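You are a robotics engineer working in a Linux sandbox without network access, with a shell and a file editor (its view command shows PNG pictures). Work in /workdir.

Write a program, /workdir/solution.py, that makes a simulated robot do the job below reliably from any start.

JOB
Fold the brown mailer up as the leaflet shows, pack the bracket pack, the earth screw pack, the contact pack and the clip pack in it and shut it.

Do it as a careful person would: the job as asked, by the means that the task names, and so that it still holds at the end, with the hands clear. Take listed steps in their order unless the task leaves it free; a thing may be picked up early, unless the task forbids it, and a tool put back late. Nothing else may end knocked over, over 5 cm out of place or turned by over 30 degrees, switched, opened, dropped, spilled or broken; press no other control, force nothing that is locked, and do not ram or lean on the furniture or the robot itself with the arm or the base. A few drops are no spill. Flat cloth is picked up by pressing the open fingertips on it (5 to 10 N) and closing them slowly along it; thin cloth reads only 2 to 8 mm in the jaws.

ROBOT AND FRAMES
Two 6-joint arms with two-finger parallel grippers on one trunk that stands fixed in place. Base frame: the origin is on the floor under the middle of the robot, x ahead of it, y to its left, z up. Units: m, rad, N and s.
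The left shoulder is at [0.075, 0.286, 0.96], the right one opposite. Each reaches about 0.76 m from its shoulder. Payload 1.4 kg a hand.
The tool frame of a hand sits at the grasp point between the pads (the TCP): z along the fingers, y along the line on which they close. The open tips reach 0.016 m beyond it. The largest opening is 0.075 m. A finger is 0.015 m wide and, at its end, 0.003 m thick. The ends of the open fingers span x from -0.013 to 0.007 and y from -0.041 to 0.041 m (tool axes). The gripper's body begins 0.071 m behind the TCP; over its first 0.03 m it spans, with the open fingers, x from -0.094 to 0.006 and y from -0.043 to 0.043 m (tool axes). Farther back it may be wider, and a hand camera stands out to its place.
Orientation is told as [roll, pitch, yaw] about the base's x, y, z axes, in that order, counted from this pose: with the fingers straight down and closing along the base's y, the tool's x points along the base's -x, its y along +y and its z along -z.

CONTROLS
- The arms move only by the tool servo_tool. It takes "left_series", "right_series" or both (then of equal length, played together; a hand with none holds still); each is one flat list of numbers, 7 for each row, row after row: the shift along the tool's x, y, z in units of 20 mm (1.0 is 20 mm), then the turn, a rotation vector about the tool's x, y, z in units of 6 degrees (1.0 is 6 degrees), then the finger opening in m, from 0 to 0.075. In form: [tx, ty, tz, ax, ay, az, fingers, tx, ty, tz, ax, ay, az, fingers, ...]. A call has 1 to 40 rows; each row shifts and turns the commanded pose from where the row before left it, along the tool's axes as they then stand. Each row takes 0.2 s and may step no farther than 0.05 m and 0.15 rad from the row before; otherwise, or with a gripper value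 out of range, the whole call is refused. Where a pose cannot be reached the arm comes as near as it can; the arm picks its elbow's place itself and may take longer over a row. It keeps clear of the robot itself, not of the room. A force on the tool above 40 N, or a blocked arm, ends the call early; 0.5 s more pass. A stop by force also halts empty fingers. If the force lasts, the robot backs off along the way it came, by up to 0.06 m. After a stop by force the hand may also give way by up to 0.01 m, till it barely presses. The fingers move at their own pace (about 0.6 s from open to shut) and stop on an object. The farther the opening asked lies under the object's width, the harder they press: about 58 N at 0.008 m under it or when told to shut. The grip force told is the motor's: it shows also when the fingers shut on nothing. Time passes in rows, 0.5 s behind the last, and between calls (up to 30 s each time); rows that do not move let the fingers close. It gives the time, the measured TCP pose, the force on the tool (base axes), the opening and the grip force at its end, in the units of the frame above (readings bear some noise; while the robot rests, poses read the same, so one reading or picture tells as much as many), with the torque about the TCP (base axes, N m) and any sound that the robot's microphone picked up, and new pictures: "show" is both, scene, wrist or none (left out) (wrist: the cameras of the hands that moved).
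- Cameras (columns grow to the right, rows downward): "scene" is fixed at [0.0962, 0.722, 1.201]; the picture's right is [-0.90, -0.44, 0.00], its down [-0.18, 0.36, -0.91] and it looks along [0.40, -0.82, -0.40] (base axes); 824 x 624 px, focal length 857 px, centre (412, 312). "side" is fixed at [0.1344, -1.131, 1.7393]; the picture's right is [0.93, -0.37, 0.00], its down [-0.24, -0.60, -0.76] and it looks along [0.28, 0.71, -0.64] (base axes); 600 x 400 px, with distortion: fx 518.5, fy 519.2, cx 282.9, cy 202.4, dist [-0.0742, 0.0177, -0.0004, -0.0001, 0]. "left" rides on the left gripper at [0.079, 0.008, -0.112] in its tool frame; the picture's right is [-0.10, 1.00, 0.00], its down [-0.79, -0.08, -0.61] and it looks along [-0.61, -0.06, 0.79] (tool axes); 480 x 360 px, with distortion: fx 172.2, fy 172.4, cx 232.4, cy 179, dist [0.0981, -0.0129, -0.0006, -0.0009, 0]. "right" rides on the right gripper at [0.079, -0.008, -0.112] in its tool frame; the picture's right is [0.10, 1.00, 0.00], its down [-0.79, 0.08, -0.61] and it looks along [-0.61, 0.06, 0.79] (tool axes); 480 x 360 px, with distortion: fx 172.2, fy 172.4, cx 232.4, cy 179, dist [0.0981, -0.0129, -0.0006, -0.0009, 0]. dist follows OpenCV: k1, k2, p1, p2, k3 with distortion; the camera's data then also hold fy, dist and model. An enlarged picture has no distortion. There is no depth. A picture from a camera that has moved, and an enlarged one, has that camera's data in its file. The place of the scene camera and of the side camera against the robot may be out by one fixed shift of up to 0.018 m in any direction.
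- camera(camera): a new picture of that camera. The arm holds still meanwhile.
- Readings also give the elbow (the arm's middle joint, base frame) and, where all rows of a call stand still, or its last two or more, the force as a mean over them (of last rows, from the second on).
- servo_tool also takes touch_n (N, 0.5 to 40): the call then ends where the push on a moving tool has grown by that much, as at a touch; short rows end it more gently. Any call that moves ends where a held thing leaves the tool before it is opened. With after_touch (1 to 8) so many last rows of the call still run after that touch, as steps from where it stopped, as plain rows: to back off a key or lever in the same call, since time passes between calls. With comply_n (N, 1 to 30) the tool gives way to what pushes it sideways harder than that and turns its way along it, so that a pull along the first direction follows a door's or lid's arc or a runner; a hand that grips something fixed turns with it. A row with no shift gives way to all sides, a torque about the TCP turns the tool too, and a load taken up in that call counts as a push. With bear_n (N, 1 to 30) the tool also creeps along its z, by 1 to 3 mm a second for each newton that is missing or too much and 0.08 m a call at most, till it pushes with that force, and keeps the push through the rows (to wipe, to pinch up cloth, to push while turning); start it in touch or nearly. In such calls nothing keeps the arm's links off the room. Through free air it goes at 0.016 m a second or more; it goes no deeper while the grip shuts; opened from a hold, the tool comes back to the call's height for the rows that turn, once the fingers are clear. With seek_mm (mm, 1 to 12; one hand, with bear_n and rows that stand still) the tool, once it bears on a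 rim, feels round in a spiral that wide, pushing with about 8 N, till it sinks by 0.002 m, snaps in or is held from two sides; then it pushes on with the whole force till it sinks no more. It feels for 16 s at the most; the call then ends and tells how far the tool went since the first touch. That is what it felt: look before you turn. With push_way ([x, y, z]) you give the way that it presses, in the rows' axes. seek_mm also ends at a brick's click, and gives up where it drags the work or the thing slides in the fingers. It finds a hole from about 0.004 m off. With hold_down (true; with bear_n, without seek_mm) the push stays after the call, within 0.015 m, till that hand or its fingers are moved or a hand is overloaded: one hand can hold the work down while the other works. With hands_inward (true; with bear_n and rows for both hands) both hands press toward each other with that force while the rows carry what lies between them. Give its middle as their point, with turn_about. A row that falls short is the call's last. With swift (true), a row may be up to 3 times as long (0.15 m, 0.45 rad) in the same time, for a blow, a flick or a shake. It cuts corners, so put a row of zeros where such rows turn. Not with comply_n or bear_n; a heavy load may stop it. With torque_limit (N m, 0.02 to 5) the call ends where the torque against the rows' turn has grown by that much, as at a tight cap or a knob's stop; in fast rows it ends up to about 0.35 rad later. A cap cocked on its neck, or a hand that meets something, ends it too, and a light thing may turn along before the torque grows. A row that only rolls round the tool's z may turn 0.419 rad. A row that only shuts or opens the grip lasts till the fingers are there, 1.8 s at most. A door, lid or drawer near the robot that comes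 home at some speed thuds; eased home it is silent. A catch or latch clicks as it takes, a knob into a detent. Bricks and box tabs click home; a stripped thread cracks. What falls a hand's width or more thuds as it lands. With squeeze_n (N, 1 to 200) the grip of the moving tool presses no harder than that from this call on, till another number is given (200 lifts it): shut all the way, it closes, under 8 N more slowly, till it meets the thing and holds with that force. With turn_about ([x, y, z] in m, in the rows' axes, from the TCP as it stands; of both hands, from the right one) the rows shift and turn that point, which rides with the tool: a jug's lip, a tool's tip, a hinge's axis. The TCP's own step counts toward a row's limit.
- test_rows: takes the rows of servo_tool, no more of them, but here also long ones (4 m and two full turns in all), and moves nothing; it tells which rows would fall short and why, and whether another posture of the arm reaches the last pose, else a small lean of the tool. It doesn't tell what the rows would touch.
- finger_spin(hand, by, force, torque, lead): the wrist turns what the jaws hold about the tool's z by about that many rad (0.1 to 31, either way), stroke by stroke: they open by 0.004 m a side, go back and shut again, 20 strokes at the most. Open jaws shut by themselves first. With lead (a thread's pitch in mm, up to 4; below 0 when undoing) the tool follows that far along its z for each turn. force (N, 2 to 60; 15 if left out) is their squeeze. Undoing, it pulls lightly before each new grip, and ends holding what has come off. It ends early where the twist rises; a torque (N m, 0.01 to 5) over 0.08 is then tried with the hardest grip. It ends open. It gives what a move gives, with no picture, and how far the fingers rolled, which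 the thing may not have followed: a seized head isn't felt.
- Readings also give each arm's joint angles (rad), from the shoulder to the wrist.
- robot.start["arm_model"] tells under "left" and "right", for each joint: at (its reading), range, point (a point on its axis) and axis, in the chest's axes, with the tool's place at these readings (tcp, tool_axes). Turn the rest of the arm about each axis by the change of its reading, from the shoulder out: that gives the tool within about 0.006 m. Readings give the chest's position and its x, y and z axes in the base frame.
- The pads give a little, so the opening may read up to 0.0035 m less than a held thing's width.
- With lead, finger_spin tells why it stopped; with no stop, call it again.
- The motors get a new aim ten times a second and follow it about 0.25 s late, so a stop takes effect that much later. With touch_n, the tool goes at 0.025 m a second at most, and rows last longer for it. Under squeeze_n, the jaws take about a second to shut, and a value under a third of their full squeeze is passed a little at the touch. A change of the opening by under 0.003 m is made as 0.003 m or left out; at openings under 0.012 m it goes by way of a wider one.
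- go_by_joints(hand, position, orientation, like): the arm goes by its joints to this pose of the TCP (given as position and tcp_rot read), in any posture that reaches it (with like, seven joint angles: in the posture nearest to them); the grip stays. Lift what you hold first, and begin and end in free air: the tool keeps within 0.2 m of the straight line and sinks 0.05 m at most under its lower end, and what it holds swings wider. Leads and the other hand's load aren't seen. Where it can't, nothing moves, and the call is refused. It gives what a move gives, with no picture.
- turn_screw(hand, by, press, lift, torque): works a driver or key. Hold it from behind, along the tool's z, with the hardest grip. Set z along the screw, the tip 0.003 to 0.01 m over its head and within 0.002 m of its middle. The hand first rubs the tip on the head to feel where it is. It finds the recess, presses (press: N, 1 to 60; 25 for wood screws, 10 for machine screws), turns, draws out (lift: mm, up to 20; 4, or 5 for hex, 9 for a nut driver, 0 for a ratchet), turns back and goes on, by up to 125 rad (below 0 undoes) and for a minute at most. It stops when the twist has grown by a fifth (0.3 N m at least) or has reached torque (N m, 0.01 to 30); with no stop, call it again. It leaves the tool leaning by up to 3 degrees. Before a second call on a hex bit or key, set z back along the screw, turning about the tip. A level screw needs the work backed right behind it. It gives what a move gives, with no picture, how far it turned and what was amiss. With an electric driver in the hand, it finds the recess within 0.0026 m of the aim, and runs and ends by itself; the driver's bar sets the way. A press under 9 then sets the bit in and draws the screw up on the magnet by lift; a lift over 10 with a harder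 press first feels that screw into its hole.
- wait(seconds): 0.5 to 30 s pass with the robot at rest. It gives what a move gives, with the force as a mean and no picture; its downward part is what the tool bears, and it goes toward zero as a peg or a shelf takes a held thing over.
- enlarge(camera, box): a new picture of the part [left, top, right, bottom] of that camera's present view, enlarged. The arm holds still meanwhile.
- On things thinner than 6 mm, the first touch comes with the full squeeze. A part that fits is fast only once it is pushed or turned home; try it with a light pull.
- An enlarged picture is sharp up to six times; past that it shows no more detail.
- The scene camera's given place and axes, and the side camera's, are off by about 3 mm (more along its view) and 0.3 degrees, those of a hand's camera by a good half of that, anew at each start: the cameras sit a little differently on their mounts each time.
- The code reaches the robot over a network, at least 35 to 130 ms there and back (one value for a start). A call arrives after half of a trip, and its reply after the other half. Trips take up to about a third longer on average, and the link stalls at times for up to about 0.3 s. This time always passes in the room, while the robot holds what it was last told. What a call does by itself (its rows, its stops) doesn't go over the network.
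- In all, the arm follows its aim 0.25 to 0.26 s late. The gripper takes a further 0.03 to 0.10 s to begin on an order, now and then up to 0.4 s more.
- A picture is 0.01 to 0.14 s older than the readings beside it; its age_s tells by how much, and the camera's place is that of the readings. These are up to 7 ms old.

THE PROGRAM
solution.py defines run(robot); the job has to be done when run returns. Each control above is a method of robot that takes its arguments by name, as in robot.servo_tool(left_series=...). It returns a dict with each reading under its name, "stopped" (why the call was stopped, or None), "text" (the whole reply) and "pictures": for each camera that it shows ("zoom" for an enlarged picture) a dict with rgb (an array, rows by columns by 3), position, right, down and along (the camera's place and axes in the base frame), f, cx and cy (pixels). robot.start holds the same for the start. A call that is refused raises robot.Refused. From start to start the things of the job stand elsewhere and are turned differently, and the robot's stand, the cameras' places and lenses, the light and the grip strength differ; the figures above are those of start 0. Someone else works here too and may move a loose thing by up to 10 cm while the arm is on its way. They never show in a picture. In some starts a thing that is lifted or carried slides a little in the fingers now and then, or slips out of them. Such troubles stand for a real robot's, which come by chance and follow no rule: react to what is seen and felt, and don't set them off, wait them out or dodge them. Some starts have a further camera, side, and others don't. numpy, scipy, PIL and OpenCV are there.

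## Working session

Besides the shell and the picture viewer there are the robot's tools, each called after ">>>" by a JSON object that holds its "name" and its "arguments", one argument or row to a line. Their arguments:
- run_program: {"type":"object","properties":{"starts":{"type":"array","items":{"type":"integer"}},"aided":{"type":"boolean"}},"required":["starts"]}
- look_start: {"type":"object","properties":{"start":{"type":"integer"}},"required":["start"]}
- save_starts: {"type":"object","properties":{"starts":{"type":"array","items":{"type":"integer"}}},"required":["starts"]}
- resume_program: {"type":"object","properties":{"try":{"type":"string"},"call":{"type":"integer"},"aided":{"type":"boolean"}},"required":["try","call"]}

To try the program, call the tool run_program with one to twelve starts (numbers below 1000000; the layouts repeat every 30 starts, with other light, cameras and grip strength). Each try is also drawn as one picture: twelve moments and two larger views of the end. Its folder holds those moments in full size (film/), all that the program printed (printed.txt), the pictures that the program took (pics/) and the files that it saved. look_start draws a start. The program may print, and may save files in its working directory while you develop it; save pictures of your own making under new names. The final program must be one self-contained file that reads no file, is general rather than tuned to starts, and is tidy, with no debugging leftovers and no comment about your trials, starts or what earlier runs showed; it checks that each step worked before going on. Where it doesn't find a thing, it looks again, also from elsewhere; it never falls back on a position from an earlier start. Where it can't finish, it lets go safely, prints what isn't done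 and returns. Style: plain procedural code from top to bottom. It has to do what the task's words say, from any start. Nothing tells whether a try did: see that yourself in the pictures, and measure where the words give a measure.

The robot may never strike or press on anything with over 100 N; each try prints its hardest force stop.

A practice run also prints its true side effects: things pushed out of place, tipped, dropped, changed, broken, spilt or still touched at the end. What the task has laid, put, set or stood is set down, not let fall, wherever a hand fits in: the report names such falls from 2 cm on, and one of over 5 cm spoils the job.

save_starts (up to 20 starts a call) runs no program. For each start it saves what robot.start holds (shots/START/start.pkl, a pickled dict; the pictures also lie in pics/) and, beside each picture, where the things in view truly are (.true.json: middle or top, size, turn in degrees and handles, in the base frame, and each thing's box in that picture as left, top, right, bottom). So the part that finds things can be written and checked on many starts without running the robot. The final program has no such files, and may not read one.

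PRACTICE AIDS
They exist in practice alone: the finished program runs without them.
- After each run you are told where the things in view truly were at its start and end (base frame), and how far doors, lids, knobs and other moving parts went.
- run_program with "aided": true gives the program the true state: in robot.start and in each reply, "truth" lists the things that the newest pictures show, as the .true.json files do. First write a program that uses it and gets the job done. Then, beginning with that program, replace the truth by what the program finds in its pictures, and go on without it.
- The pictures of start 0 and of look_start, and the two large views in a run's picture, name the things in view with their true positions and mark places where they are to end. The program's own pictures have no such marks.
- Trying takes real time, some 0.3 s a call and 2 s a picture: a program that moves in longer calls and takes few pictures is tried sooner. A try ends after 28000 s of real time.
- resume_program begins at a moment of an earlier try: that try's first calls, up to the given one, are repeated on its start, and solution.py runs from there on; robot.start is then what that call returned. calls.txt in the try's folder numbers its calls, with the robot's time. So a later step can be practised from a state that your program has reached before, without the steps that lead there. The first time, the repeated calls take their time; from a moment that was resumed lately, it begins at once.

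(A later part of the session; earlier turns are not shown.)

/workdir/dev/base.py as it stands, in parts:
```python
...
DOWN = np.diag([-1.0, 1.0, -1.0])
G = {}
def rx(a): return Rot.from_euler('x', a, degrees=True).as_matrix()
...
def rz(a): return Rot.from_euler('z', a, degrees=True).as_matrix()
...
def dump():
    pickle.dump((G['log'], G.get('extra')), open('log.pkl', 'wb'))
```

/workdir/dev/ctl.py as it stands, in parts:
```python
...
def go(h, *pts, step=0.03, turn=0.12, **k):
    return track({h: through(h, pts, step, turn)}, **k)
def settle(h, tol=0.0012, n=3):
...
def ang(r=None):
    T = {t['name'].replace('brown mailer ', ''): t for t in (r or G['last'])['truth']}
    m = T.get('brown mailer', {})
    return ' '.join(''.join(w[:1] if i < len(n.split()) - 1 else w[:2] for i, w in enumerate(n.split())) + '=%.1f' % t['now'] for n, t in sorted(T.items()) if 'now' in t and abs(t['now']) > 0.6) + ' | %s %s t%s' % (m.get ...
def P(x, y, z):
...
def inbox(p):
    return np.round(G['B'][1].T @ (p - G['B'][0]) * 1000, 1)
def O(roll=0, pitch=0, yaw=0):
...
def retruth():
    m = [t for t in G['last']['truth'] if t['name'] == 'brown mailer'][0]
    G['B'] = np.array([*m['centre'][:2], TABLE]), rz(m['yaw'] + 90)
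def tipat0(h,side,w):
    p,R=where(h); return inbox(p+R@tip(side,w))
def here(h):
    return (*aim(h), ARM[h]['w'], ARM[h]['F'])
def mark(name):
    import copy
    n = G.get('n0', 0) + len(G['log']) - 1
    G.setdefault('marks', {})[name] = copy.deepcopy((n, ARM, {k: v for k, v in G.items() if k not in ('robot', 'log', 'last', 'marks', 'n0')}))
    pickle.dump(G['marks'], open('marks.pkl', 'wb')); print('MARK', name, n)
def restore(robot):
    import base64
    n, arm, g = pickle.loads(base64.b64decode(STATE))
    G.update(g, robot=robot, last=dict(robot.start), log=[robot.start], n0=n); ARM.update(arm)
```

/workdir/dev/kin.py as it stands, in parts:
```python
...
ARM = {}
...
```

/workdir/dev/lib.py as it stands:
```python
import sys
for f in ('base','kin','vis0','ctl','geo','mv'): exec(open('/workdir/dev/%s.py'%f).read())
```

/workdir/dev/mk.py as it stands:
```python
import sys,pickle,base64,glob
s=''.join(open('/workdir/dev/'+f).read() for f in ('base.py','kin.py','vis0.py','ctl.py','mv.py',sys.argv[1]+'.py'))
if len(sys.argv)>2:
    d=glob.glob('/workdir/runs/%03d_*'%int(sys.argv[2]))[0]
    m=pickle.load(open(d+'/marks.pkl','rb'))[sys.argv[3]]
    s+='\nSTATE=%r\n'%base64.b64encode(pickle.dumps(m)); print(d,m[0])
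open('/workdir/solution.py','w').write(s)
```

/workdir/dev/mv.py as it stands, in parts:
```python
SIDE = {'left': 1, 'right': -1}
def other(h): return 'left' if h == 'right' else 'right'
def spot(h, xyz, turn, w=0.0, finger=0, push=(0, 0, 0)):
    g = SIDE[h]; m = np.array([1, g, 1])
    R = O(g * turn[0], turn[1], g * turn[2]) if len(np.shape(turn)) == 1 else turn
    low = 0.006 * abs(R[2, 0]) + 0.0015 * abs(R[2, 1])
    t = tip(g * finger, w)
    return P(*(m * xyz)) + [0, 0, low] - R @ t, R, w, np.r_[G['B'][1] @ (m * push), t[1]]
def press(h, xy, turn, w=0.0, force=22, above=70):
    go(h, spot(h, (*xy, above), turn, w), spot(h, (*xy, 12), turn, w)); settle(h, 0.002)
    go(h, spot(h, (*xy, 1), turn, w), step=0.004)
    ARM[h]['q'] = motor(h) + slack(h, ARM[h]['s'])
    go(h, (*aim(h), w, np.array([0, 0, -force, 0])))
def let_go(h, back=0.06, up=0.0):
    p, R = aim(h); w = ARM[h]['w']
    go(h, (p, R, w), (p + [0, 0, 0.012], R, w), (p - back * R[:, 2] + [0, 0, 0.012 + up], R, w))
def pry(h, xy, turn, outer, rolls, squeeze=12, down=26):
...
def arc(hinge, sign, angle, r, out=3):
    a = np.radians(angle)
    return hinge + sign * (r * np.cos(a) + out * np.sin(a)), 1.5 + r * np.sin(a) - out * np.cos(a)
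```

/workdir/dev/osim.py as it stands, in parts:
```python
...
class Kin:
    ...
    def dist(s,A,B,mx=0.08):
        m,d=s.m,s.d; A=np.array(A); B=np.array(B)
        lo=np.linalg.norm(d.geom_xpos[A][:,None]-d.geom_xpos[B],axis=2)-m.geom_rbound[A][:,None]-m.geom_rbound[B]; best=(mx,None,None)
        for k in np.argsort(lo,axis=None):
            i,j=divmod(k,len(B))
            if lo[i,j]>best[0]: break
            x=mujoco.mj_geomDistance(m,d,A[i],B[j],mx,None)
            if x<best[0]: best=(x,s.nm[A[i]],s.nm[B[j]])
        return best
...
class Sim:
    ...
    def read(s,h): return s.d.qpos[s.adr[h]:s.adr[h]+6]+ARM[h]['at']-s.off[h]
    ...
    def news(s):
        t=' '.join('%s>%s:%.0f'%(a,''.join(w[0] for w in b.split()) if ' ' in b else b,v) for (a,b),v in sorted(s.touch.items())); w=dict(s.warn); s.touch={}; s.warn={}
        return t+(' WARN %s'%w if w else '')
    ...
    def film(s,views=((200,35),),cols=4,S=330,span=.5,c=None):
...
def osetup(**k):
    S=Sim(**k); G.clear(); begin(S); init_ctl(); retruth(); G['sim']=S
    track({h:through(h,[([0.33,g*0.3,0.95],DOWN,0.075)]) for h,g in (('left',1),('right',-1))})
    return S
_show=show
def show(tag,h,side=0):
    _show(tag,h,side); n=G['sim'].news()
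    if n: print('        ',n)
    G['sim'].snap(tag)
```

```bash
cd /workdir/dev; python - <<'EOF'
s=open('osim.py').read()
s=s.replace("            if x<best[0]: best=","            if x==0: x=mujoco.mj_geomDistance(m,d,B[j],A[i],mx*1.7,None)\n            if x==0: continue\n            if x<best[0]: best=")
s=s.replace("    _show(tag,h,side); n=G['sim'].news()\n    if n: print('        ',n)","    print(tag,h[0],tipat0(h,side,G['last'][h+'_gripper_width']),'w%.0f'%(1000*G['last'][h+'_gripper_width']),ang().replace('.0 ',' '),'::',G['sim'].news())")
open('osim.py','w').write(s)
s=open('ctl.py').read()
s=s.replace("abs(t['now']) > 0.6","abs(t['now']) > G.get('min', 1.5)").replace("'=%.1f' % t['now']","'=%.0f' % t['now']")
s=s.replace("' | %s %s t%s' % (m.get('centre'), m.get('yaw'), m.get('tilt'))","(' | %.0f %.0f %.0f a%.0f t%.0f' % (*(np.array(m['centre']) * 1000 - [0, 0, 741]), m['yaw'] + 90, m['tilt']) if m else '')")
s=s.replace("return np.round(G['B'][1].T @ (p - G['B'][0]) * 1000, 1)","return np.round(G['B'][1].T @ (p - G['B'][0]) * 1000, 1)")
open('ctl.py','w').write(s)
EOF
cat >> mv.py <<'EOF'
def park(h):
    go(h, ([0.33, SIDE[h] * 0.3, 0.95], DOWN))
def back_wall(h='left'):
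    o = other(h)
    pry(h, (197, 75), (0, -42, 0), 1, (15, 30, 40))
    retruth()
    go(h, spot(h, (197, 170, 50), (-45, -25, 0)))
    press(o, (-35, 70), (-50, 0, 0)); show('hold', o)
    go(h, spot(h, (197, 160, 8), (-50, -25, 0))); settle(h, 0.002)
    def on(a, y, turn, r=137, out=6):
        x, z = arc(61.5, 1, a, r, out); return spot(h, (x, y, max(z, 1.5)), turn)
    go(h, spot(h, (197, 150, 2), (-50, -25, 0)), spot(h, (197, 136, 2), (-50, -25, 0)), step=0.006); show('under', h)
    go(h, on(6, 122, (-52, -25, 0)), on(15, 105, (-58, -20, 0)), step=0.008); show(15, h)
    go(h, on(30, 85, (-65, -15, 0)), on(45, 75, (-65, -10, 0)), step=0.015); show(45, h)
    go(h, on(60, 70, (-65, -5, 0)), on(75, 70, (-65, 0, 0)), on(90, 70, (-62, 0, 0)), step=0.015); show(90, h)
    go(h, on(105, 70, (-58, 0, 0)), on(120, 65, (-50, 0, 0)), on(130, 60, (-45, 0, 0)), step=0.015); show(130, h)
    go(o, here(o)[:3], spot(o, (-35, 80, 12), (-50, 0, 0)), spot(o, (-35, 200, 30), (-45, 0, 0))); show('away', o)
    for a in (140, 150, 160, 170, 178):
        go(h, on(a, 50, (-40, 0, 0), out=2), step=0.01); show(a, h)
    go(h, *[on(a, 60, (-50, 0, 0)) for a in range(165, 74, -15)], on(65, 180, (-50, 0, 0)), step=0.02); show('back', h)
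EOF
cat > /tmp/o1.py <<'EOF'
exec(open('/workdir/dev/lib.py').read()); exec(open('/workdir/dev/osim.py').read())
S=osetup(box=(.41,0,0))
back_wall()
S.film(((205,30),),cols=6,S=300,span=.6)
EOF
python /tmp/o1.py
```

```text
squeeze l [197.8  78.9   6.6] w70  | 410 1 0 a0 t0 :: l.f+1.0>llw:15 l.f+1.0>table:11 l.f-1.0>lid:22
15 l [197.9  80.5   6.7] w65 llwi=21 | 410 1 0 a0 t0 :: l.f+1.0>llw:15 l.f+1.0>table:3 l.f-1.0>lid:23
30 l [190.8  92.2   6. ] w0 llwi=12 | 405 2 0 a1 t0 :: l.f+1.0>llw:18 l.f-1.0>lid:37
pried l [198.1 116.8  74.6] w75 llwi=12 | 407 2 0 a0 t0 :: l.f-1.0>lid:26
hold r [-35.  -69.1   4. ] w0 llwi=12 | 407 3 0 a0 t0 :: r.f-1.0>base:22
under l [200.4 144.8   4.2] w0 llwi=15 | 407 3 0 a0 t0 :: l.f+1.0>table:3 l.f-1.0>llw:2 r.f-1.0>base:22
15 l [207.6 121.   30.9] w0 bwa=3 llwi=40 li=2 | 411 0 0 a-2 t0 :: l.f+1.0>table:2 l.f-1.0>llw:3 l.f-1.1>llw:2 r.f-1.0>base:26
45 l [176.5  89.8  89.8] w0 bwa=23 llwi=90 li=6 | 411 -0 0 a-2 t0 :: l.f-1.0>llw:5 l.f-1.1>llw:2 r.f-1.0>base:23
90 l [ 67.8  69.9 140. ] w0 bwa=15 llwi=50 | 411 -0 0 a-2 t0 :: l.f-1.0>llw:3 r.f-1.0>base:25
130 l [-21.6  59.9 111.7] w0 bwa=15 llwi=50 | 411 -0 0 a-2 t0 :: r.f-1.0>base:22
away r [ -34.8 -199.8   31.1] w0 bwa=15 llwi=50 | 411 -0 0 a-2 t0 :: r.f-1.0>base:22
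140 l [-41.8  49.9  92.4] w0 bwa=15 llwi=50 | 411 -0 0 a-2 t0 :: 
150 l [-55.8  49.9  73. ] w0 bwa=15 llwi=50 | 411 -0 0 a-2 t0 :: 
160 l [-66.2  49.9  51.4] w0 bwa=15 llwi=50 | 411 -0 0 a-2 t0 :: 
170 l [-72.6  49.9  28.5] w0 bwa=15 llwi=50 | 411 -0 0 a-2 t0 :: 
178 l [-75.1  49.9   9.4] w0 bwa=15 llwi=50 | 411 -0 0 a-2 t0 :: 
back l [125.3 180.2 124.8] w0 bwa=15 llwi=50 | 411 -0 0 a-2 t0 :: 
```

View /tmp/l.png

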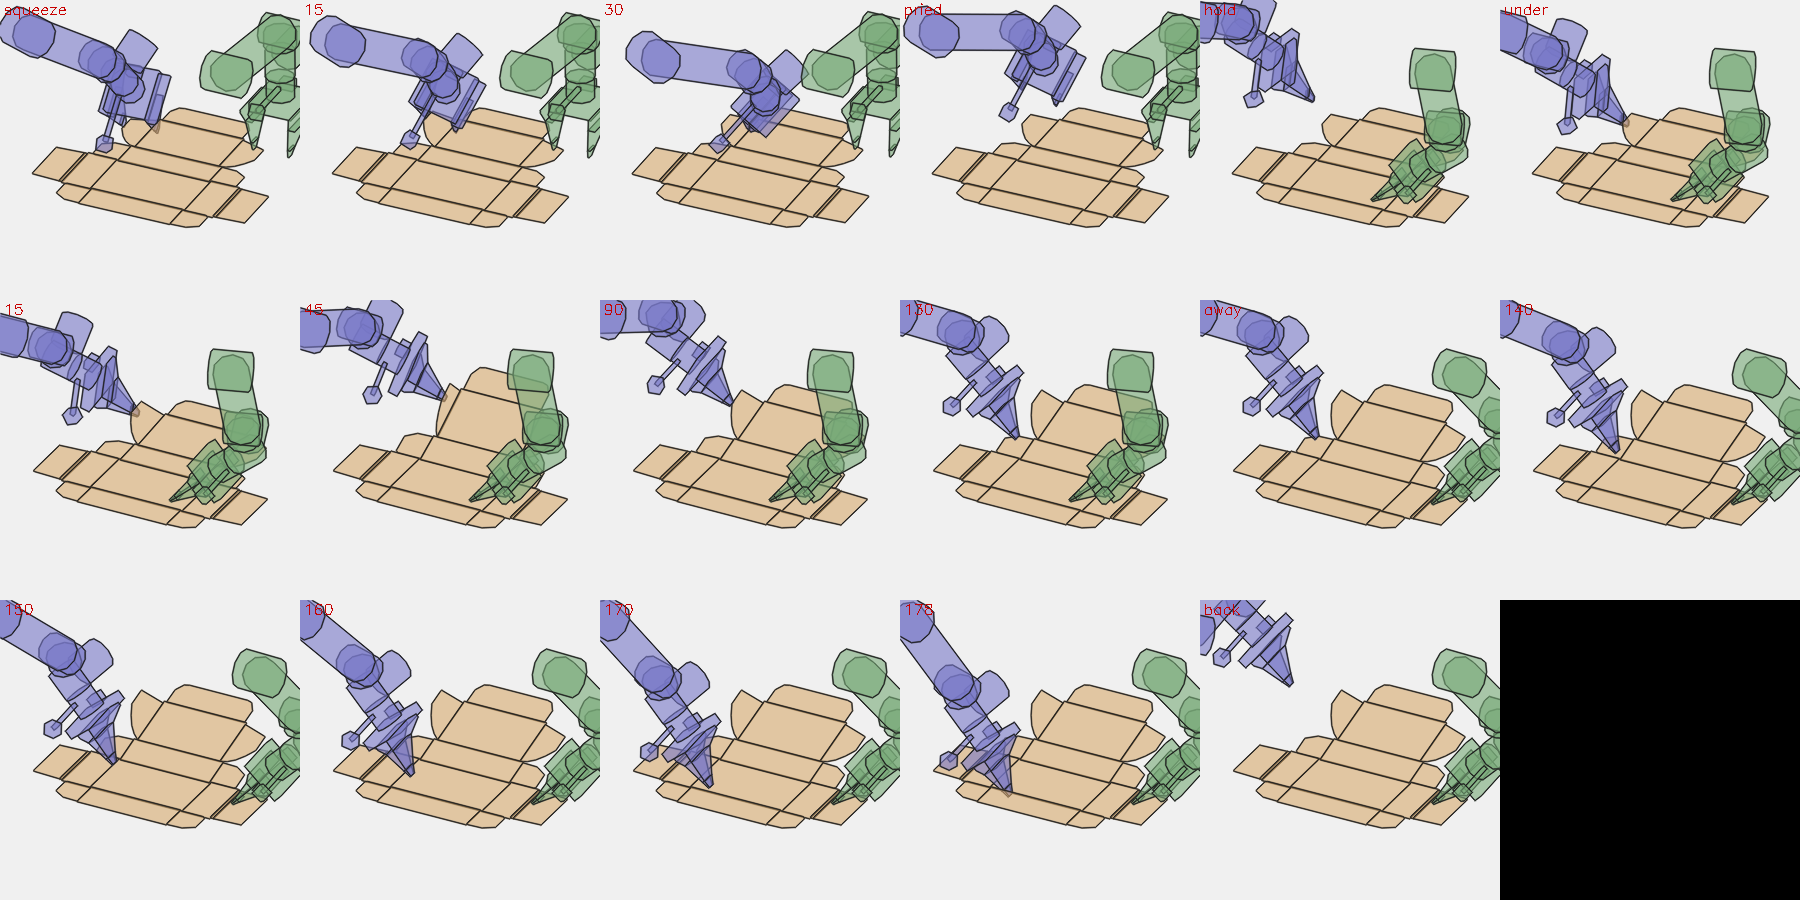

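```bash
cd /workdir/dev; cat > e9.py <<'EOF'
def run(robot):
    restore(robot); h='left'; G['min']=0.6
    press(h,(-10,50),(0,0,-45),0.075,20)
    p,R,w,F=here(h)
    for N in (3,5,7,9,12):
        go(h,*[(p,R,0,F)]*6,squeeze_n=N); print(N,G['last']['left_gripper_width'],G['last']['left_grasp_force'],G['last']['left_contact_force'])
        if G['last']['left_gripper_width']<.06: break
    ARM[h]['w']=0.0; let_go(h); retruth()
    pry(h,(197,75),(0,-40,0),1,(8,16,22,28,34,40)); retruth()
    pry(h,(-52,60),rx(-25)@rz(-90)@DOWN,-1,(8,16,22,28,34,40)); retruth()
    mark('a'); dump()
EOF
sed -i "s/    R = O(g \* turn\[0\], turn\[1\], g \* turn\[2\]) if len(np.shape(turn)) == 1 else turn/    R = O(g * turn[0], turn[1], g * turn[2]) if len(np.shape(turn)) == 1 else turn/" mv.py
python mk.py e9 16 cal
```

```text
/workdir/runs/016_start20 18
```

>>> {"name": "resume_program", "arguments": {
  "try": "016_start20",
  "call": 18,
  "aided": true
}}

```text
start 20: the program crashed; ended at 71 s after 19 calls; force stops 0; side effects: so box lid is still touched; so box left dust is still touched; picture: runs/020_start20/film.png
truly, at the start (base frame, m): brown mailer middle [0.391, 0.021, 0.741], turned -93.0 degrees; bracket pack middle [0.426, 0.355, 0.752], turned -137.0 degrees; brown mailer inside top [0.395, 0.021, 0.743], turned -93.0 degrees; earth screw pack middle [0.582, 0.207, 0.749], turned -159.0 degrees; contact pack middle [0.422, -0.367, 0.75], turned -88.0 degrees; clip pack middle [0.504, -0.269, 0.749], turned 121.0 degrees; brown mailer left front ear middle [0.306, 0.153, 0.741], turned to -0.0 degrees (shut 90.0, open 0.0); brown mailer front wall middle [0.298, 0.026, 0.741], turned to 0.0 degrees (shut 90.0, open 0.0); brown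 mailer left outer wall middle [0.398, 0.156, 0.741], turned to 0.0 degrees (shut 90.0, open 0.0); brown mailer right front ear middle [0.293, -0.101, 0.741], turned to -0.0 degrees (shut 90.0, open 0.0); brown mailer left wall top middle [0.399, 0.191, 0.741], turned to 0.0 degrees (shut 90.0, open 0.0); brown mailer right outer wall middle [0.384, -0.113, 0.741], turned to 0.0 degrees (shut 90.0, open 0.0); brown mailer right wall top middle [0.383, -0.148, 0.741], turned to 0.0 degrees (shut 90.0, open 0.0); brown mailer left inner wall middle [0.401, 0.225, 0.741], turned to 0.0 degrees (shut 90.0, open 0.0); brown mailer right inner wall middle [0.381, -0.182, 0.741], turned to 0.0 degrees (shut 90.0, open 0.0); brown mailer left back ear middle [0.489, 0.144, 0.741], turned to 0.0 degrees (shut 90.0, open 0.0)
truly, at the end (base frame, m): brown mailer middle [0.392, 0.023, 0.742], turned -92.0 degrees; bracket pack middle [0.426, 0.355, 0.752], turned -137.0 degrees; brown mailer inside top [0.396, 0.023, 0.743], turned -92.0 degrees; earth screw pack middle [0.582, 0.207, 0.749], turned -159.0 degrees; contact pack middle [0.422, -0.367, 0.75], turned -88.0 degrees; clip pack middle [0.504, -0.269, 0.749], turned 121.0 degrees; brown mailer left lid wing middle [0.582, 0.13, 0.746], turned to 10.7 degrees (shut 90.0, open 0.0); brown mailer lid middle [0.576, 0.015, 0.741], turned to 0.0 degrees (shut 90.0, open 0.0); brown mailer left back ear middle [0.489, 0.146, 0.742], turned to 0.1 degrees (shut 90.0, open 0.0); brown mailer tuck flap middle [0.664, 0.011, 0.742], turned to 0.1 degrees (shut 90.0, open 0.0); brown mailer back wall middle [0.485, 0.019, 0.742], turned to -0.0 degrees (shut 90.0, open 0.0); brown mailer left outer wall middle [0.397, 0.158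, 0.741], turned to 0.0 degrees (shut 90.0, open 0.0); brown mailer left wall top middle [0.399, 0.193, 0.741], turned to -0.0 degrees (shut 90.0, open 0.0); brown mailer right lid wing middle [0.572, -0.1, 0.742], turned to 0.0 degrees (shut 90.0, open 0.0); brown mailer left inner wall middle [0.4, 0.227, 0.741], turned to -0.0 degrees (shut 90.0, open 0.0); brown mailer right back ear middle [0.478, -0.108, 0.742], turned to 0.0 degrees (shut 90.0, open 0.0)
truly, parts that move: brown mailer left front ear turns from 90 (shut) to 0 (open) degrees: -0 at the start, -0 to -0 on the way, 0 at the end; brown mailer front wall turns from 90 (shut) to 0 (open) degrees: 0 at the start, 0 to 0 on the way, 0 at the end; brown mailer left outer wall turns from 90 (shut) to 0 (open) degrees: 0 at the start, 0 to 0 on the way, 0 at the end; brown mailer right front ear turns from 90 (shut) to 0 (open) degrees: -0 at the start, -0 to -0 on the way, 0 at the end; brown mailer left wall top turns from 90 (shut) to 0 (open) degrees: 0 at the start, 0 to 0 on the way, -0 at the end; brown mailer right outer wall turns from 90 (shut) to 0 (open) degrees: 0 at the start, 0 to 0 on the way, 0 at the end; brown mailer right wall top turns from 90 (shut) to 0 (open) degrees: 0 at the start, 0 to 0 on the way, 0 at the end; brown mailer left inner wall turns from 90 (shut) to 0 (open) degrees: 0 at the start, 0 to 0 on the way, -0 at the end
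3 0.0357 3.6 [1.0, -1.6, 21.3]
squeeze l tip [190.   78.8  -0.4] F [-2.4, 1.3, 21.5] w69.4  | 392 22 1 a-3 t0
8 l tip [185.   79.1  -8.6] F [0.3, 1.2, 24.3] w68.1 llwi=11 | 392 22 1 a-3 t0
16 l tip [184.7  78.3  -8.5] F [1.6, 0.4, 22.7] w66.0 llwi=22 | 392 22 1 a-3 t0
22 l tip [184.7  78.7  -8.2] F [-1.4, 1.3, 24.1] w64.1 llwi=29 | 392 22 1 a-3 t0
28 l tip [186.2  85.   -2.8] F [2.0, 0.5, 23.3] w41.9 llwi=11 | 392 23 1 a-3 t0
Traceback (most recent call last):
  File "solution.py", line 380, in run
    pry(h,(197,75),(0,-40,0),1,(8,16,22,28,34,40)); retruth()
    ~~~^^^^^^^^^^^^^^^^^^^^^^^^^^^^^^^^^^^^^^^^^^^
  File "solution.py", line 348, in pry
    go(h, rolled(a, 3, w2 + 0.008), rolled(a, 15, w), rolled(a / 2, 60, w), squeeze_n=200); show('pried', h)
    ~~^^^^^^^^^^^^^^^^^^^^^^^^^^^^^^^^^^^^^^^^^^^^^^^^^^^^^^^^^^^^^^^^^^^^^^^^^^^^^^^^^^^^
  File "solution.py", line 236, in go
    return track({h: through(h, pts, step, turn)}, **k)
  File "solution.py", line 227, in track
    return send(out, **k)
  File "solution.py", line 202, in send
    r = call('servo_tool', **{h + '_series': [float(x) for row in rows[h][i:i + 40] for x in row] for h in paths}, **k)
  File "solution.py", line 19, in call
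    r = getattr(G['robot'], name)(**k)
Refused: 0.0774 is not a number from 0 to 0.075
```

```bash
cd /workdir; ls; ls dev; wc -l dev/*.py
```

```text
dev
pics
runs
shots
solution.py
start0
base.py
ctl.py
e1.py
e2.py
e3.py
e4.py
e5.py
e6.py
e7.py
e8.py
e9.py
geo.py
kin.py
lib.py
mk.py
mont.py
mv.py
osim.py
rect.py
vis0.py
   50 dev/base.py
  144 dev/ctl.py
   17 dev/e1.py
   23 dev/e2.py
   26 dev/e3.py
   24 dev/e4.py
   30 dev/e5.py
   33 dev/e6.py
   19 dev/e7.py
   36 dev/e8.py
   11 dev/e9.py
   39 dev/geo.py
   35 dev/kin.py
    2 dev/lib.py
    7 dev/mk.py
    7 dev/mont.py
   55 dev/mv.py
  169 dev/osim.py
   28 dev/rect.py
   87 dev/vis0.py
  842 total
```

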